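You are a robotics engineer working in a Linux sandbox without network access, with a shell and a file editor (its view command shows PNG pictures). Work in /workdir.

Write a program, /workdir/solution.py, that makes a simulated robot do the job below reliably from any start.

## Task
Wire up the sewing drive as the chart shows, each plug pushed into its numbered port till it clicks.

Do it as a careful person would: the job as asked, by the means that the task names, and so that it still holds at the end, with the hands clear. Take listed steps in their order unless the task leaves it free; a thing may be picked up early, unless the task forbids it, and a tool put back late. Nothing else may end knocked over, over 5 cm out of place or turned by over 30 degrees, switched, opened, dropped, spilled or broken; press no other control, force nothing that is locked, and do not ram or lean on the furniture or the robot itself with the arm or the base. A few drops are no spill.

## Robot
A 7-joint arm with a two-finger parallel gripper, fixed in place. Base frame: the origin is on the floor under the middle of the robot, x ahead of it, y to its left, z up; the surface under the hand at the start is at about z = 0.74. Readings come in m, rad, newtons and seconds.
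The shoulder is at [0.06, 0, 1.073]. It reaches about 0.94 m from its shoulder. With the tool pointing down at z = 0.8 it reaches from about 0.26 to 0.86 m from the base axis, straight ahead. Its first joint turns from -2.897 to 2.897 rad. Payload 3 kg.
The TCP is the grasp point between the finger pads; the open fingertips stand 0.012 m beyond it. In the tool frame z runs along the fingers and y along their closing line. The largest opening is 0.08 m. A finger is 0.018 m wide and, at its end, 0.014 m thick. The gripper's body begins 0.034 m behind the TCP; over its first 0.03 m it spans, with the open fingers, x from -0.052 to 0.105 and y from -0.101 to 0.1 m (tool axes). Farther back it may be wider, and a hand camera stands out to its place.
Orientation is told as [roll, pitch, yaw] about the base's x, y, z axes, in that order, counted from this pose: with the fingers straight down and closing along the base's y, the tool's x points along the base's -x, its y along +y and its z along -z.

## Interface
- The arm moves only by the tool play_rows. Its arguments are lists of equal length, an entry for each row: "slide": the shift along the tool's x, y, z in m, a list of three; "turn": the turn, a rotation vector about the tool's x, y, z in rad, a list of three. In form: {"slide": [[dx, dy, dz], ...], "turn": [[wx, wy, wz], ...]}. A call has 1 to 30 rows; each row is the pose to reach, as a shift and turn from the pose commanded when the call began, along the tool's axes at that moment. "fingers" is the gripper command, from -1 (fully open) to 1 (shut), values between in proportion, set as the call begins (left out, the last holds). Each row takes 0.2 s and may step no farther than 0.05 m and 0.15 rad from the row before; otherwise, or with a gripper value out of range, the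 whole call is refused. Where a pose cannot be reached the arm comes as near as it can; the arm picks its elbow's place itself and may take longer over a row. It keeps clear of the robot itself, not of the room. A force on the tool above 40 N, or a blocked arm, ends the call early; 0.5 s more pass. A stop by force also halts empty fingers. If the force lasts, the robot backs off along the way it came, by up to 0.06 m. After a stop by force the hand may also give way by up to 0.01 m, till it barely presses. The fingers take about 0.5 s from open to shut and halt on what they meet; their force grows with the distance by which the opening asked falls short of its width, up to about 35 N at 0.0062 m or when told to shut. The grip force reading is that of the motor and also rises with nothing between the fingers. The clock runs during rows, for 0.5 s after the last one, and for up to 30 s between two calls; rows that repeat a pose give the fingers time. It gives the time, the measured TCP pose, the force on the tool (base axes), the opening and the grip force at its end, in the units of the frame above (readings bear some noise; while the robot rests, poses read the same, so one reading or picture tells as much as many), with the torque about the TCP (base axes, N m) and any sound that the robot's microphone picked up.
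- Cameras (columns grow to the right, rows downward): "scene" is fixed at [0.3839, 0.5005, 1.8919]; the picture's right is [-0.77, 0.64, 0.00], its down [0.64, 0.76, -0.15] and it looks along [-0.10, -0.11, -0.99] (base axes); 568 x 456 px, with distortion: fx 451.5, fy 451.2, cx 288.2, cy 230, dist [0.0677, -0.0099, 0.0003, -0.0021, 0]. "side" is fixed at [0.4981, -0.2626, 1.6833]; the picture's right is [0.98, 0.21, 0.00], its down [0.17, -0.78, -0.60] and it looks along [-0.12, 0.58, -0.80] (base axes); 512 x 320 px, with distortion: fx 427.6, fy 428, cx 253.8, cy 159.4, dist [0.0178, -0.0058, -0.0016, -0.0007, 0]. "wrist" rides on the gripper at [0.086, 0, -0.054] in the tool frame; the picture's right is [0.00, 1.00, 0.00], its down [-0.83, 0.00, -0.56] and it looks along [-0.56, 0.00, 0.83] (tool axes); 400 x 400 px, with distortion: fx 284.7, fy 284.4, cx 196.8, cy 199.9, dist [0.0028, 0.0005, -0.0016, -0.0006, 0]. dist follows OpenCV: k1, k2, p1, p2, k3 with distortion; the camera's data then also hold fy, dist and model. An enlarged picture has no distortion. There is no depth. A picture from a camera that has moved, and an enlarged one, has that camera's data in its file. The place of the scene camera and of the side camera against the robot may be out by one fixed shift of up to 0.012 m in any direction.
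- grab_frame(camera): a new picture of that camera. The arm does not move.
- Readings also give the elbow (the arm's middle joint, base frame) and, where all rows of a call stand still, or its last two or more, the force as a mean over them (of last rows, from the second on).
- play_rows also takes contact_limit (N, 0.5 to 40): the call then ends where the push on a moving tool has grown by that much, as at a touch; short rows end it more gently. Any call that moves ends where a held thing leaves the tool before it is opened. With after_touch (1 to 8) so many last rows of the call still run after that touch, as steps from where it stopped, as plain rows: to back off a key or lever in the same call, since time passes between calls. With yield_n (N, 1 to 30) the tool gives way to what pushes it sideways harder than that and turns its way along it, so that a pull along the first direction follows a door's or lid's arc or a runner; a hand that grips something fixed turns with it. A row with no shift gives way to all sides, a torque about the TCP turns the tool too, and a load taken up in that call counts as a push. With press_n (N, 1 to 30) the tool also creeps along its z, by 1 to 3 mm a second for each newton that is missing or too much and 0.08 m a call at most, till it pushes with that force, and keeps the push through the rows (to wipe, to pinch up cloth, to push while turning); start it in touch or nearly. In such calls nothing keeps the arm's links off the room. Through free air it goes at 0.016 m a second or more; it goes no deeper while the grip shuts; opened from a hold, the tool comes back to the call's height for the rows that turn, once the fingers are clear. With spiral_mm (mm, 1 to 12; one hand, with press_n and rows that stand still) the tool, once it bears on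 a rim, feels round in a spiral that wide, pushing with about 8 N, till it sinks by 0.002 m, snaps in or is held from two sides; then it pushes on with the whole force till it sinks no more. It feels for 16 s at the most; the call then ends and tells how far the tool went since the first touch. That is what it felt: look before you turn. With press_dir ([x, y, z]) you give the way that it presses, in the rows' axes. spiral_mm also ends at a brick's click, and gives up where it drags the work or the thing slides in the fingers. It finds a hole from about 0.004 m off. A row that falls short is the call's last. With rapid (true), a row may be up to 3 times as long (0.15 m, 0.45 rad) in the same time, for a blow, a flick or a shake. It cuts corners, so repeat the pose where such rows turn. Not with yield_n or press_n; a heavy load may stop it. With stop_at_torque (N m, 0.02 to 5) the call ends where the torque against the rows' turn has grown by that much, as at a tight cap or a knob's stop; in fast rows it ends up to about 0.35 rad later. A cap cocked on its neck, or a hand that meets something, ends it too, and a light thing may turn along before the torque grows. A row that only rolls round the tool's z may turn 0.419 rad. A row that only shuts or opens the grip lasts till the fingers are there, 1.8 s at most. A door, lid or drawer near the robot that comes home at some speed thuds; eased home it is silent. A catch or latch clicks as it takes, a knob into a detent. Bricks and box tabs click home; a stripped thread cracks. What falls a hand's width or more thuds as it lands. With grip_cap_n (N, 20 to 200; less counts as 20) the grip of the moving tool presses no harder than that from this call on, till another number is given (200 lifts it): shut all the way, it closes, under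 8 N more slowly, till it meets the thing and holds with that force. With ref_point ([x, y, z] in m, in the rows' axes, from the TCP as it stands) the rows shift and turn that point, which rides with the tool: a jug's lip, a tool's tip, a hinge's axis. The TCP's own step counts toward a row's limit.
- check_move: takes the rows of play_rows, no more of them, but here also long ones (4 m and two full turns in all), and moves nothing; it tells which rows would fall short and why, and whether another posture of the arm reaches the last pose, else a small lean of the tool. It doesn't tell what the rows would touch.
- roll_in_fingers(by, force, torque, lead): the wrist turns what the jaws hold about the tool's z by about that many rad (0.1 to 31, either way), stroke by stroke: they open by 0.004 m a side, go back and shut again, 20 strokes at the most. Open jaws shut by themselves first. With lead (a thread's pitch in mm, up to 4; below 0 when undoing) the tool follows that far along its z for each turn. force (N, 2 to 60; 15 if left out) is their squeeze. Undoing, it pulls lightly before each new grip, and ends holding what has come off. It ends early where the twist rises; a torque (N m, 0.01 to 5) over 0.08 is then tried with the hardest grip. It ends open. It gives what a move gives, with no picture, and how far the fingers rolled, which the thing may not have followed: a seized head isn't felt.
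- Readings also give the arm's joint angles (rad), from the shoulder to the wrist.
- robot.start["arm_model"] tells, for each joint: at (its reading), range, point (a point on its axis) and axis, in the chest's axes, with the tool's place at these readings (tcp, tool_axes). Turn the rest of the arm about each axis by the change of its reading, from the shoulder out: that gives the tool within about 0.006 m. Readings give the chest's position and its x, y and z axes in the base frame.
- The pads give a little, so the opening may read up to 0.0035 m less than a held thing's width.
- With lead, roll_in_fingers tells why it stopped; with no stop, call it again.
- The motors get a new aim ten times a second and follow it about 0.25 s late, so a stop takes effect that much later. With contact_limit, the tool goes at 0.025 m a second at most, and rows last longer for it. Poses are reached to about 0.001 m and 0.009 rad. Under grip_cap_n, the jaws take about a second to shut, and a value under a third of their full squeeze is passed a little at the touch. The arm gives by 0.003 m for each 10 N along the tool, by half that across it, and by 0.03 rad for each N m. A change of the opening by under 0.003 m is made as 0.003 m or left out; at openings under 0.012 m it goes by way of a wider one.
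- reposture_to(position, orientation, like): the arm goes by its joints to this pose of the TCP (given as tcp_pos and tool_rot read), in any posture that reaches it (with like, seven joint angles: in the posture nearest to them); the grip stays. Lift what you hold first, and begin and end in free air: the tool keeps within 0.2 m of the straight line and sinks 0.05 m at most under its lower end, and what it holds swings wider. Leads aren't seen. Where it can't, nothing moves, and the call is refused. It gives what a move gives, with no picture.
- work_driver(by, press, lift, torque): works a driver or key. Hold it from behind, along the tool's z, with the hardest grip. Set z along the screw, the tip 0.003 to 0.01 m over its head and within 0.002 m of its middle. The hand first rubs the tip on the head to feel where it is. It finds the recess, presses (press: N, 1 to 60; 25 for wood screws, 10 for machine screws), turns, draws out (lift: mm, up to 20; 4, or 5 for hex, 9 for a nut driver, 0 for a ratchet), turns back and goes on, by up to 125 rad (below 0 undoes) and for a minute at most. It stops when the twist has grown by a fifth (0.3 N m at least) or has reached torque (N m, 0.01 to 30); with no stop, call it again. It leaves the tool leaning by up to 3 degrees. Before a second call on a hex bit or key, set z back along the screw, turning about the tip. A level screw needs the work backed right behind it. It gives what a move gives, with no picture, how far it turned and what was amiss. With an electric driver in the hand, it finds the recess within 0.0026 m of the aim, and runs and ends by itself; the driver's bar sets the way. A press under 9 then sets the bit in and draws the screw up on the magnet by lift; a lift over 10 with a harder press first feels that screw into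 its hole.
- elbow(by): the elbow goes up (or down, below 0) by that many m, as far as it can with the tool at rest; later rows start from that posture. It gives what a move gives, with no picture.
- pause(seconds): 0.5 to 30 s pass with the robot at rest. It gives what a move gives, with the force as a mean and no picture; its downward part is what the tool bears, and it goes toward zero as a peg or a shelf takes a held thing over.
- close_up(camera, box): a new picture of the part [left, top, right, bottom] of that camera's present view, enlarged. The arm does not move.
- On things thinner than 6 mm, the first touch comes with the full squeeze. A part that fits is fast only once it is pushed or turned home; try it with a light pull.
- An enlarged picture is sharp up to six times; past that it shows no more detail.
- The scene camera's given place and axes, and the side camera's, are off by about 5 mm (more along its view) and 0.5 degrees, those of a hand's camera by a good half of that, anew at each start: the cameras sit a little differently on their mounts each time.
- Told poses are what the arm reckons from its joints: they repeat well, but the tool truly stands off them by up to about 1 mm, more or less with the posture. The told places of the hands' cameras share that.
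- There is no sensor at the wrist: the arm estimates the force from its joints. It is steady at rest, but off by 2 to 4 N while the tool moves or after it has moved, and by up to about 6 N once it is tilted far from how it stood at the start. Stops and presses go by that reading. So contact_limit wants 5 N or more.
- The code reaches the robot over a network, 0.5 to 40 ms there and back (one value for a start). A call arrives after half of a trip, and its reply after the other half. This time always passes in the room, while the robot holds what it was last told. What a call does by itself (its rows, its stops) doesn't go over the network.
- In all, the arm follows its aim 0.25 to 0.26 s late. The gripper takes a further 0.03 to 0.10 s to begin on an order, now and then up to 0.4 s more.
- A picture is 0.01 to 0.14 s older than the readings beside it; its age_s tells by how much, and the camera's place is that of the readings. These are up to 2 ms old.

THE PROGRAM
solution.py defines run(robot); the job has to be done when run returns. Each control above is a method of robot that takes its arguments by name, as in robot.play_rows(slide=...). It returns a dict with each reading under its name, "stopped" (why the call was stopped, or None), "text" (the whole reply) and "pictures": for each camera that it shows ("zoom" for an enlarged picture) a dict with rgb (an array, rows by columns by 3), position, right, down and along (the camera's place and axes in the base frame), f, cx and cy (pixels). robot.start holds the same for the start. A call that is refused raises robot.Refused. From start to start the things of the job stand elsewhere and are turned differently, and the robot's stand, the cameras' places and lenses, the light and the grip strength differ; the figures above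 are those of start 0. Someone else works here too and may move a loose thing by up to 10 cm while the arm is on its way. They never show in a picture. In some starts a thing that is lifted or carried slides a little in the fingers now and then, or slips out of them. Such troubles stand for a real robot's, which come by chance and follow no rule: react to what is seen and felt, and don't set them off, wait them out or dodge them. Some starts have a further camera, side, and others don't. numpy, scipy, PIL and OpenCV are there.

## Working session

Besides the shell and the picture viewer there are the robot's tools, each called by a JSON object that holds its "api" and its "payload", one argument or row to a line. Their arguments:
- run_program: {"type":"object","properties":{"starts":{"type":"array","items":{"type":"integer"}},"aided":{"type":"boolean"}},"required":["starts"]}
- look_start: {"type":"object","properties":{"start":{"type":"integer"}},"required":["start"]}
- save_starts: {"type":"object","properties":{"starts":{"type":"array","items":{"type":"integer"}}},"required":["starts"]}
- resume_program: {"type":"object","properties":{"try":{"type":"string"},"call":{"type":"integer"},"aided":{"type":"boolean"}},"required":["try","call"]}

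Start 0 reads:
t: 0.0
tcp_pos: [0.3084, 0.3741, 1.1033]
tool_rot: [0.0, 0.0, 0.0]
wrist_force: [0.0, 0.0, 0.0]
torque: [0.0, 0.0, 0.0]
width: 0.0802
grip_force: 0.0
joint angles: [1.115, -0.323, -0.12, 2.33, -0.042, 1.134, 1.019]
elbow: [0.0589, -0.0249, 1.399]
chest position: [-0.0001, -0.0, 1.073]
chest axes: [[1.0, 0.0, 0.0], [0.0, 1.0, 0.0], [0.0, 0.0, 1.0]]
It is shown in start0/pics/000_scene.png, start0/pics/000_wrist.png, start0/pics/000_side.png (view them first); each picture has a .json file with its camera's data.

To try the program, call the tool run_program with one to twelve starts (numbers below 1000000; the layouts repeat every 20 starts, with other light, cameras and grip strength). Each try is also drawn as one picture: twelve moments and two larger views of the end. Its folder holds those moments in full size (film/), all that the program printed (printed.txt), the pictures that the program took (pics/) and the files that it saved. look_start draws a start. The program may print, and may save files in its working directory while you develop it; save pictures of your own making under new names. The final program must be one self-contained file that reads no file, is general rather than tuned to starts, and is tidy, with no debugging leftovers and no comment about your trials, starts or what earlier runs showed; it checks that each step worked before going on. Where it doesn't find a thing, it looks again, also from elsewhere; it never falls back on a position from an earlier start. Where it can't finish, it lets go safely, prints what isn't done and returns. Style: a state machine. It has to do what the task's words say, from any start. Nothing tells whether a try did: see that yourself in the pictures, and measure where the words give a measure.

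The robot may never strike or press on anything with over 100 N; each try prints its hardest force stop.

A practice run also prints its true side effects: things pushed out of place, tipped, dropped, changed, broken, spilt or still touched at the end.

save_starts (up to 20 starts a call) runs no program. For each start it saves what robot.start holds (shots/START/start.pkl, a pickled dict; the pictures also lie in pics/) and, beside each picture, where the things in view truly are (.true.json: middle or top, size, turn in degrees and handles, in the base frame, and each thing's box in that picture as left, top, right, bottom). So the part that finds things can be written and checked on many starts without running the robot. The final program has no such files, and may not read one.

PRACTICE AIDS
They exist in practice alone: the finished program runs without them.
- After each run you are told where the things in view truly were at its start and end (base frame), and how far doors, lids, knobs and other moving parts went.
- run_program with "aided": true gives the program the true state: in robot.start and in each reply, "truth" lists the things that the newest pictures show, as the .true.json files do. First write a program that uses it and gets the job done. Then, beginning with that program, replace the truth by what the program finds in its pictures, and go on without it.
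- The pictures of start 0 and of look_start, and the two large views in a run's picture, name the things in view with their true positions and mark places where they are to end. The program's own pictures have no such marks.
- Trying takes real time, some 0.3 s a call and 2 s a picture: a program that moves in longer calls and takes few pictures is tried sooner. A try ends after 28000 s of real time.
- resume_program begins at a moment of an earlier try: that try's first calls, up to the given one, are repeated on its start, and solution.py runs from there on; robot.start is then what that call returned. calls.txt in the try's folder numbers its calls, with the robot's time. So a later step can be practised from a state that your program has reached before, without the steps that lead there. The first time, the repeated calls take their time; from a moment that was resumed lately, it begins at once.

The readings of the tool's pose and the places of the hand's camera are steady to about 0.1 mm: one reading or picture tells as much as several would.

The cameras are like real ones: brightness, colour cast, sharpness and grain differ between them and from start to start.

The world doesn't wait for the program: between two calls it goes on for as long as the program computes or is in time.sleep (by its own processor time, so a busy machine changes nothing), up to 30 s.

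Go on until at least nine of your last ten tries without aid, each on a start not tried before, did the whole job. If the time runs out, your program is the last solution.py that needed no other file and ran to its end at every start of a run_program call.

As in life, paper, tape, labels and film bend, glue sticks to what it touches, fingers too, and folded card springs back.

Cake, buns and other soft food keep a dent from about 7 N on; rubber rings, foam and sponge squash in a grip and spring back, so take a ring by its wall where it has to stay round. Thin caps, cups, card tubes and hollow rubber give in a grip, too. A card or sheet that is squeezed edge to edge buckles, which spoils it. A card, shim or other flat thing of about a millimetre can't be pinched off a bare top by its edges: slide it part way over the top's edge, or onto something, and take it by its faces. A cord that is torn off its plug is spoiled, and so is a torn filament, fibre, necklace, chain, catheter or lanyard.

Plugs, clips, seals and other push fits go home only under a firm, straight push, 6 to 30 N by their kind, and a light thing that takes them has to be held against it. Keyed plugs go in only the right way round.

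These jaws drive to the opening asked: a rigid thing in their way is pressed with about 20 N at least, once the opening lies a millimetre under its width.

```bash
cd /workdir; ls -laR . | head -50; cat start0/pics/*.json; nproc; free -g; python3 -c "import cv2, numpy, scipy; print(cv2.__version__, numpy.__version__, scipy.__version__)"
```

```text
.:
total 16
drwxr-xr-x  4 agent agent 4096 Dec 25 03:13 .
drwxr-xr-x 22 root  root  4096 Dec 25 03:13 ..
drwxr-xr-x  2 agent agent 4096 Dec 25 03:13 pics
drwxr-xr-x  3 agent agent 4096 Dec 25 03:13 start0

./pics:
total 8
drwxr-xr-x 2 agent agent 4096 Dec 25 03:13 .
drwxr-xr-x 4 agent agent 4096 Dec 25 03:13 ..

./start0:
total 12
drwxr-xr-x 3 agent agent 4096 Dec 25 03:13 .
drwxr-xr-x 4 agent agent 4096 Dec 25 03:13 ..
drwxr-xr-x 2 agent agent 4096 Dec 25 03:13 pics

./start0/pics:
total 992
drwxr-xr-x 2 agent agent   4096 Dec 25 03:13 .
drwxr-xr-x 3 agent agent   4096 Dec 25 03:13 ..
-rw-r--r-- 1 agent agent    276 Jan  1  1970 000_scene.json
-rw-r--r-- 1 agent agent 437918 Jan  1  1970 000_scene.png
-rw-r--r-- 1 agent agent    276 Jan  1  1970 000_side.json
-rw-r--r-- 1 agent agent 301574 Jan  1  1970 000_side.png
-rw-r--r-- 1 agent agent    273 Jan  1  1970 000_wrist.json
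-rw-r--r-- 1 agent agent 253452 Jan  1  1970 000_wrist.png
{"position": [0.3839, 0.5005, 1.8919], "right": [-0.7658, 0.6431, 0.0], "down": [0.6358, 0.7572, -0.1495], "along": [-0.0962, -0.1145, -0.9888], "f": 451.5, "cx": 288.2, "cy": 230.0, "fy": 451.2, "dist": [0.0677, -0.0099, 0.0003, -0.0021, 0], "model": "radial", "age_s": 0.09}{"position": [0.4981, -0.2626, 1.6833], "right": [0.9779, 0.2092, 0.0], "down": [0.1678, -0.7842, -0.5973], "along": [-0.125, 0.5841, -0.802], "f": 427.6, "cx": 253.8, "cy": 159.4, "fy": 428.0, "dist": [0.0178, -0.0058, -0.0016, -0.0007, 0], "model": "radial", "age_s": 0.061}{"position": [0.2223, 0.3743, 1.1567], "right": [-0.0011, 1.0, 0.001], "down": [0.8268, 0.0004, 0.5625], "along": [0.5625, 0.0014, -0.8268], "f": 284.7, "cx": 196.8, "cy": 199.9, "fy": 284.4, "dist": [0.0028, 0.0005, -0.0016, -0.0006, 0], "model": "radial", "age_s": 0.048}2
               total        used        free      shared  buff/cache   available
Mem:               3           0           3           0           0           3
Swap:              0           0           0
4.12.0 2.3.5 1.16.1
```

View /workdir/start0/pics/000_scene.png

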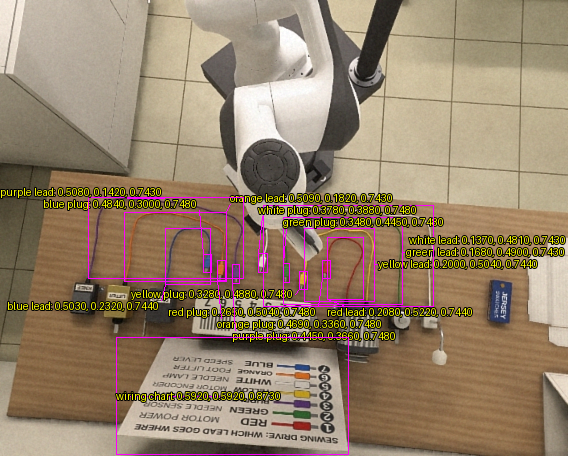

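View /workdir/start0/pics/000_wrist.png

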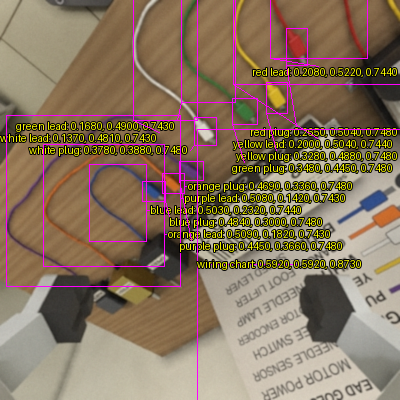

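View /workdir/start0/pics/000_side.png

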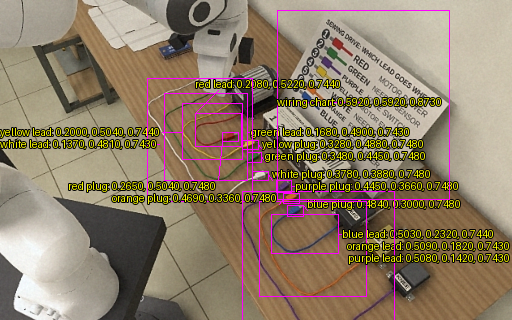

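{"api": "save_starts", "payload": {
  "starts": [0,1,2,3,4,5,6,7,8,9,10,11,12,13,14,15,16,17,18,19]
}}

```text
shots/0: start.pkl, pics/000_scene.true.json, pics/000_wrist.true.json, pics/000_side.true.json
shots/1: start.pkl, pics/000_scene.true.json, pics/000_wrist.true.json, pics/000_side.true.json
shots/2: start.pkl, pics/000_scene.true.json, pics/000_wrist.true.json, pics/000_side.true.json
shots/3: start.pkl, pics/000_scene.true.json, pics/000_wrist.true.json, pics/000_side.true.json
shots/4: start.pkl, pics/000_scene.true.json, pics/000_wrist.true.json, pics/000_side.true.json
shots/5: start.pkl, pics/000_scene.true.json, pics/000_wrist.true.json, pics/000_side.true.json
shots/6: start.pkl, pics/000_scene.true.json, pics/000_wrist.true.json, pics/000_side.true.json
shots/7: start.pkl, pics/000_scene.true.json, pics/000_wrist.true.json, pics/000_side.true.json
shots/8: start.pkl, pics/000_scene.true.json, pics/000_wrist.true.json, pics/000_side.true.json
shots/9: start.pkl, pics/000_scene.true.json, pics/000_wrist.true.json, pics/000_side.true.json
shots/10: start.pkl, pics/000_scene.true.json, pics/000_wrist.true.json, pics/000_side.true.json
shots/11: start.pkl, pics/000_scene.true.json, pics/000_wrist.true.json, pics/000_side.true.json
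shots/12: start.pkl, pics/000_scene.true.json, pics/000_wrist.true.json, pics/000_side.true.json
shots/13: start.pkl, pics/000_scene.true.json, pics/000_wrist.true.json, pics/000_side.true.json
shots/14: start.pkl, pics/000_scene.true.json, pics/000_wrist.true.json, pics/000_side.true.json
shots/15: start.pkl, pics/000_scene.true.json, pics/000_wrist.true.json, pics/000_side.true.json
shots/16: start.pkl, pics/000_scene.true.json, pics/000_wrist.true.json, pics/000_side.true.json
shots/17: start.pkl, pics/000_scene.true.json, pics/000_wrist.true.json, pics/000_side.true.json
shots/18: start.pkl, pics/000_scene.true.json, pics/000_wrist.true.json, pics/000_side.true.json
shots/19: start.pkl, pics/000_scene.true.json, pics/000_wrist.true.json, pics/000_side.true.json
```

```bash
cd /workdir; ls shots/0 shots/0/pics; cat shots/0/pics/000_scene.true.json; echo; python3 -c "
import pickle
d=pickle.load(open('shots/0/start.pkl','rb'))
for k,v in d.items():
    if k=='pictures':
        for c,p in v.items():
            print(c,{a:(b if a!='rgb' else b.shape) for a,b in p.items()})
    else: print(k,repr(v))
"; pip list 2>/dev/null
```

```text
shots/0:
pics
start.pkl

shots/0/pics:
000_scene.json
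000_scene.png
000_scene.true.json
000_side.json
000_side.png
000_side.true.json
000_wrist.json
000_wrist.png
000_wrist.true.json
{"time_s": 0.0, "things": [{"name": "red lead", "centre": [0.208, 0.522, 0.744], "corners": [[0.279, 0.597, 0.752], [0.16, 0.521, 0.742], [0.194, 0.465, 0.742], [0.279, 0.597, 0.752]], "top_z": 0.752, "box": [327, 237, 363, 299]}, {"name": "red plug", "centre": [0.265, 0.504, 0.748], "size": [0.016, 0.016, 0.047], "yaw": -52.0, "tilt": 90, "foot_top_z": [0.74, 0.756], "box": [322, 260, 330, 278]}, {"name": "yellow lead", "centre": [0.2, 0.504, 0.744], "corners": [[0.243, 0.632, 0.752], [0.124, 0.512, 0.742], [0.24, 0.423, 0.742], [0.311, 0.474, 0.748]], "top_z": 0.752, "box": [304, 228, 374, 301]}, {"name": "yellow plug", "centre": [0.328, 0.488, 0.748], "size": [0.016, 0.016, 0.047], "yaw": -52.0, "tilt": 90, "foot_top_z": [0.74, 0.756], "box": [299, 271, 307, 289]}, {"name": "green lead", "centre": [0.168, 0.49, 0.743], "corners": [[0.187, 0.689, 0.752], [0.056, 0.544, 0.742], [0.26, 0.357, 0.742], [0.334, 0.429, 0.748]], "top_z": 0.752, "box": [283, 217, 402, 304]}, {"name": "green plug", "centre": [0.348, 0.445, 0.748], "size": [0.016, 0.016, 0.047], "yaw": -42.0, "tilt": 90, "foot_top_z": [0.74, 0.756], "box": [283, 263, 289, 282]}, {"name": "white lead", "centre": [0.137, 0.481, 0.743], "corners": [[0.134, 0.742, 0.752], [-0.009, 0.589, 0.742], [0.259, 0.295, 0.742], [0.361, 0.375, 0.748]], "top_z": 0.752, "box": [263, 205, 433, 306]}, {"name": "white plug", "centre": [0.378, 0.388, 0.748], "size": [0.016, 0.016, 0.047], "yaw": -53.0, "tilt": 90, "foot_top_z": [0.74, 0.756], "box": [258, 253, 267, 272]}, {"name": "blue lead", "centre": [0.503, 0.232, 0.744], "corners": [[0.597, 0.279, 0.752], [0.465, 0.282, 0.748], [0.449, 0.212, 0.742],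 [0.535, 0.214, 0.742]], "top_z": 0.752, "box": [165, 228, 210, 284]}, {"name": "blue plug", "centre": [0.484, 0.3, 0.748], "size": [0.016, 0.016, 0.047], "yaw": -46.0, "tilt": 90, "foot_top_z": [0.74, 0.756], "box": [203, 254, 211, 272]}, {"name": "orange lead", "centre": [0.509, 0.182, 0.743], "corners": [[0.668, 0.208, 0.752], [0.454, 0.321, 0.748], [0.407, 0.248, 0.742], [0.55, 0.097, 0.742]], "top_z": 0.752, "box": [124, 212, 226, 281]}, {"name": "orange plug", "centre": [0.469, 0.336, 0.748], "size": [0.016, 0.016, 0.047], "yaw": -46.0, "tilt": 90, "foot_top_z": [0.74, 0.756], "box": [217, 260, 225, 280]}, {"name": "purple lead", "centre": [0.508, 0.142, 0.743], "corners": [[0.731, 0.144, 0.752], [0.432, 0.349, 0.748], [0.358, 0.256, 0.742], [0.589, 0.013, 0.742]], "top_z": 0.752, "box": [88, 197, 243, 278]}, {"name": "purple plug", "centre": [0.445, 0.366, 0.748], "size": [0.016, 0.016, 0.047], "yaw": -38.0, "tilt": 90, "foot_top_z": [0.74, 0.756], "box": [232, 264, 239, 283]}, {"name": "wiring chart", "centre": [0.592, 0.592, 0.873], "size": [0.42, 0.193, 0.265], "yaw": -44.0, "tilt": 0, "foot_top_z": [0.74, 1.005], "box": [116, 337, 348, 454]}]}
stopped None
text 't: 0.0\ntcp_pos: [0.3084, 0.3741, 1.1033]\ntool_rot: [0.0, 0.0, 0.0]\nwrist_force: [0.0, 0.0, 0.0]\ntorque: [0.0, 0.0, 0.0]\nwidth: 0.0802\ngrip_force: 0.0\njoint angles: [1.115, -0.323, -0.12, 2.33, -0.042, 1.134, 1.019]\nelbow: [0.0589, -0.0249, 1.399]\nchest position: [-0.0001, -0.0, 1.073]\nchest axes: [[1.0, 0.0, 0.0], [0.0, 1.0, 0.0], [0.0, 0.0, 1.0]]'
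t 0.0
tcp_pos [0.3084, 0.3741, 1.1033]
tool_rot [0.0, 0.0, 0.0]
wrist_force [0.0, 0.0, 0.0]
torque [0.0, 0.0, 0.0]
width 0.0802
grip_force 0.0
joint angles [1.115, -0.323, -0.12, 2.33, -0.042, 1.134, 1.019]
elbow [0.0589, -0.0249, 1.399]
chest position [-0.0001, -0.0, 1.073]
chest axes [[1.0, 0.0, 0.0], [0.0, 1.0, 0.0], [0.0, 0.0, 1.0]]
scene {'position': array([0.3839, 0.5005, 1.8919]), 'right': array([-0.7658,  0.6431,  0.    ]), 'down': array([ 0.6358,  0.7572, -0.1495]), 'along': array([-0.0962, -0.1145, -0.9888]), 'f': 451.5, 'cx': 288.2, 'cy': 230.0, 'fy': 451.2, 'dist': array([ 0.0677, -0.0099,  0.0003, -0.0021,  0.    ]), 'model': 'radial', 'age_s': 0.09, 'rgb': (456, 568, 3)}
wrist {'position': array([0.2223, 0.3743, 1.1567]), 'right': array([-0.0011,  1.    ,  0.001 ]), 'down': array([8.268e-01, 4.000e-04, 5.625e-01]), 'along': array([ 0.5625,  0.0014, -0.8268]), 'f': 284.7, 'cx': 196.8, 'cy': 199.9, 'fy': 284.4, 'dist': array([ 0.0028,  0.0005, -0.0016, -0.0006,  0.    ]), 'model': 'radial', 'age_s': 0.048, 'rgb': (400, 400, 3)}
side {'position': array([ 0.4981, -0.2626,  1.6833]), 'right': array([0.9779, 0.2092, 0.    ]), 'down': array([ 0.1678, -0.7842, -0.5973]), 'along': array([-0.125 ,  0.5841, -0.802 ]), 'f': 427.6, 'cx': 253.8, 'cy': 159.4, 'fy': 428.0, 'dist': array([ 0.0178, -0.0058, -0.0016, -0.0007,  0.    ]), 'model': 'radial', 'age_s': 0.061, 'rgb': (320, 512, 3)}
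arm_model {'at': [1.11527, -0.32323, -0.12008, 2.33001, -0.04189, 1.13377, 1.01945], 'range': [[-2.86234, 2.86234], [-1.72788, 1.72788], [-2.86234, 2.86234], [0.10472, 3.03687], [-2.86234, 2.86234], [-0.57596, 3.12414], [-3.64774, 2.07694]], 'point': [[0.06, 0.0, 0.0], [0.06, 0.0, 0.0], [0.0158, -0.0901, 0.2996], [0.0589, -0.0247, 0.3257], [0.2624, 0.2994, 0.2375], [0.2624, 0.2994, 0.2375], [0.3085, 0.3743, 0.1304]], 'axis': [[0.0, 0.0, 1.0], [-0.898, 0.4399, 0.0], [-0.1397, -0.2852, 0.9482], [-0.8416, 0.5387, 0.038], [0.4746, 0.7714, -0.424], [-0.8517, 0.524, 0.0], [-0.0005, -0.0007, -1.0]], 'slides': [False, False, False, False, False, False, False], 'tcp': [0.3084, 0.3742, 0.0304], 'tool_axes': [[-1.0, 0.0002, 0.0005], [0.0002, 1.0, -0.0007], [-0.0005, -0.0007, -1.0]]}
```

```bash
cd /workdir; mkdir -p v; python3 -c "
import pickle,cv2,numpy as np
for g in range(5):
    ims=[]
    for i in range(g*4,g*4+4):
        d=pickle.load(open(f'shots/{i}/start.pkl','rb'))
        im=d['pictures']['scene']['rgb']
        print(i,d['tcp_pos'],d['tool_rot'],d['chest position'],d['arm_model']['point'][0],{c:(p['rgb'].shape,p['position'].round(2).tolist(),round(p['f'])) for c,p in d['pictures'].items()})
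        im=cv2.resize(im,(852,684),interpolation=cv2.INTER_CUBIC)
        ims.append(im)
    cv2.imwrite(f'v/sc{g}.png',np.vstack([np.hstack(ims[:2]),np.hstack(ims[2:])])[:,:,::-1])
"
```

```text
0 [0.3084, 0.3741, 1.1033] [0.0, 0.0, 0.0] [-0.0001, -0.0, 1.073] [0.06, 0.0, 0.0] {'scene': ((456, 568, 3), [0.38, 0.5, 1.89], 452), 'wrist': ((400, 400, 3), [0.22, 0.37, 1.16], 285), 'side': ((320, 512, 3), [0.5, -0.26, 1.68], 428)}
1 [0.4001, 0.0912, 1.0907] [0.0, 0.0, 0.0] [-0.0, 0.0, 1.073] [0.06, 0.0, 0.0] {'scene': ((456, 568, 3), [0.24, -0.04, 2.18], 606), 'wrist': ((400, 400, 3), [0.31, 0.09, 1.14], 285), 'side': ((320, 512, 3), [-0.18, 0.45, 1.68], 415)}
2 [0.3869, 0.2926, 1.05] [0.0, 0.0, 0.0] [0.0001, 0.0002, 1.0728] [0.06, 0.0, 0.0] {'scene': ((456, 568, 3), [0.52, 0.4, 1.89], 397), 'wrist': ((400, 400, 3), [0.3, 0.29, 1.1], 285), 'side': ((320, 512, 3), [0.65, -0.72, 1.73], 428)}
3 [0.4347, 0.3064, 1.1195] [0.0, 0.0, 0.002] [0.0002, 0.0001, 1.0731] [0.06, 0.0, 0.0] {'scene': ((456, 568, 3), [0.54, 0.44, 1.9], 432), 'wrist': ((400, 400, 3), [0.35, 0.31, 1.17], 285), 'side': ((320, 512, 3), [-0.3, 0.6, 1.52], 428)}
4 [0.1639, 0.3727, 1.0762] [-0.002, 0.0, 0.0] [0.0001, 0.0, 1.0732] [0.06, 0.0, 0.0] {'scene': ((456, 568, 3), [0.41, 0.0, 1.85], 506), 'wrist': ((400, 400, 3), [0.08, 0.37, 1.13], 285), 'side': ((320, 512, 3), [0.54, -0.46, 1.47], 428)}
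5 [0.3487, 0.3112, 1.1113] [0.0, 0.0, 0.0] [0.0, -0.0, 1.0727] [0.06, 0.0, 0.0] {'scene': ((456, 568, 3), [0.36, 0.4, 1.9], 395), 'wrist': ((400, 400, 3), [0.26, 0.31, 1.16], 285), 'side': ((320, 512, 3), [-0.24, 0.65, 1.57], 428)}
6 [0.1809, 0.3597, 1.0136] [0.0, 0.0, 0.0] [-0.0, -0.0, 1.073] [0.06, 0.0, 0.0] {'scene': ((456, 568, 3), [0.38, -0.09, 1.84], 522), 'wrist': ((400, 400, 3), [0.09, 0.36, 1.07], 285), 'side': ((320, 512, 3), [0.62, -0.65, 1.88], 428)}
7 [0.5488, 0.0236, 1.0115] [0.0, 0.0, 0.0] [0.0001, 0.0, 1.073] [0.06, 0.0, 0.0] {'scene': ((456, 568, 3), [0.29, 0.38, 1.9], 490), 'wrist': ((400, 400, 3), [0.46, 0.02, 1.06], 285), 'side': ((320, 512, 3), [-0.46, 0.62, 1.87], 428)}
8 [0.3469, 0.3391, 1.119] [0.0, 0.0, 0.0] [0.0001, 0.0001, 1.073] [0.06, 0.0, 0.0] {'scene': ((456, 568, 3), [0.32, -0.03, 1.84], 574), 'wrist': ((400, 400, 3), [0.26, 0.34, 1.17], 285), 'side': ((320, 512, 3), [0.58, -0.5, 1.46], 428)}
9 [0.2454, 0.3554, 1.0501] [0.003, 0.0, 0.0] [0.0, 0.0001, 1.0731] [0.06, 0.0, 0.0] {'scene': ((456, 568, 3), [0.45, -0.01, 1.83], 502), 'wrist': ((400, 400, 3), [0.16, 0.36, 1.1], 285), 'side': ((320, 512, 3), [-0.08, 0.63, 1.72], 428)}
10 [0.4768, 0.0743, 1.0423] [0.0, 0.0, -0.002] [-0.0001, 0.0001, 1.073] [0.06, 0.0, 0.0] {'scene': ((456, 568, 3), [0.48, 0.18, 1.9], 442), 'wrist': ((400, 400, 3), [0.39, 0.07, 1.1], 285), 'side': ((320, 512, 3), [-0.1, -0.53, 1.39], 428)}
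11 [0.3875, 0.4037, 1.028] [0.0, 0.0, 0.0] [-0.0001, 0.0001, 1.0733] [0.06, 0.0, 0.0] {'scene': ((456, 568, 3), [0.43, 0.65, 1.85], 442), 'wrist': ((400, 400, 3), [0.3, 0.4, 1.08], 285), 'side': ((320, 512, 3), [0.34, -0.62, 1.09], 428)}
12 [0.2401, 0.4595, 1.0961] [0.0, 0.0, 0.0] [0.0, 0.0001, 1.0729] [0.06, 0.0, 0.0] {'scene': ((456, 568, 3), [0.2, -0.04, 2.2], 606), 'wrist': ((400, 400, 3), [0.15, 0.46, 1.15], 285), 'side': ((320, 512, 3), [0.74, -0.82, 2.18], 428)}
13 [0.3803, 0.3015, 1.0912] [0.002, 0.0, -0.002] [-0.0, 0.0001, 1.073] [0.06, 0.0, 0.0] {'scene': ((456, 568, 3), [0.57, 0.39, 2.25], 534), 'wrist': ((400, 400, 3), [0.29, 0.3, 1.14], 285), 'side': ((320, 512, 3), [0.79, -0.39, 1.53], 398)}
14 [0.4883, 0.0365, 1.0826] [0.0, -0.002, -0.002] [-0.0, 0.0001, 1.0728] [0.06, 0.0, 0.0] {'scene': ((456, 568, 3), [0.49, -0.07, 1.85], 606), 'wrist': ((400, 400, 3), [0.4, 0.04, 1.14], 285), 'side': ((320, 512, 3), [-0.07, 0.51, 1.7], 428)}
15 [0.1088, 0.3787, 1.0736] [0.0, 0.0, -0.002] [0.0, 0.0, 1.073] [0.06, 0.0, 0.0] {'scene': ((456, 568, 3), [0.26, 0.1, 1.88], 538), 'wrist': ((400, 400, 3), [0.02, 0.38, 1.13], 285), 'side': ((320, 512, 3), [0.38, -0.43, 1.53], 428)}
16 [0.3397, 0.4451, 1.0613] [0.0, 0.0, 0.0] [-0.0, 0.0001, 1.0731] [0.06, 0.0, 0.0] {'scene': ((456, 568, 3), [0.42, -0.04, 2.19], 606), 'wrist': ((400, 400, 3), [0.25, 0.45, 1.11], 285), 'side': ((320, 512, 3), [0.58, -0.46, 1.42], 428)}
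17 [0.0798, 0.4785, 1.0747] [0.0, 0.002, 0.0] [0.0002, -0.0, 1.073] [0.06, 0.0, 0.0] {'scene': ((456, 568, 3), [0.61, 0.36, 1.89], 362), 'wrist': ((400, 400, 3), [-0.01, 0.48, 1.13], 285), 'side': ((320, 512, 3), [0.58, -0.7, 1.78], 428)}
18 [0.525, 0.0601, 1.06] [0.0, 0.002, -0.004] [-0.0, 0.0001, 1.0729] [0.06, 0.0, 0.0] {'scene': ((456, 568, 3), [0.12, 0.36, 1.87], 503), 'wrist': ((400, 400, 3), [0.44, 0.06, 1.11], 285), 'side': ((320, 512, 3), [-0.52, 0.58, 1.85], 428)}
19 [0.333, 0.3529, 1.0749] [0.0, 0.002, -0.002] [-0.0002, 0.0, 1.0731] [0.06, 0.0, 0.0] {'scene': ((456, 568, 3), [0.39, 0.44, 1.9], 496), 'wrist': ((400, 400, 3), [0.25, 0.35, 1.13], 285), 'side': ((320, 512, 3), [0.34, -0.42, 1.54], 428)}
```

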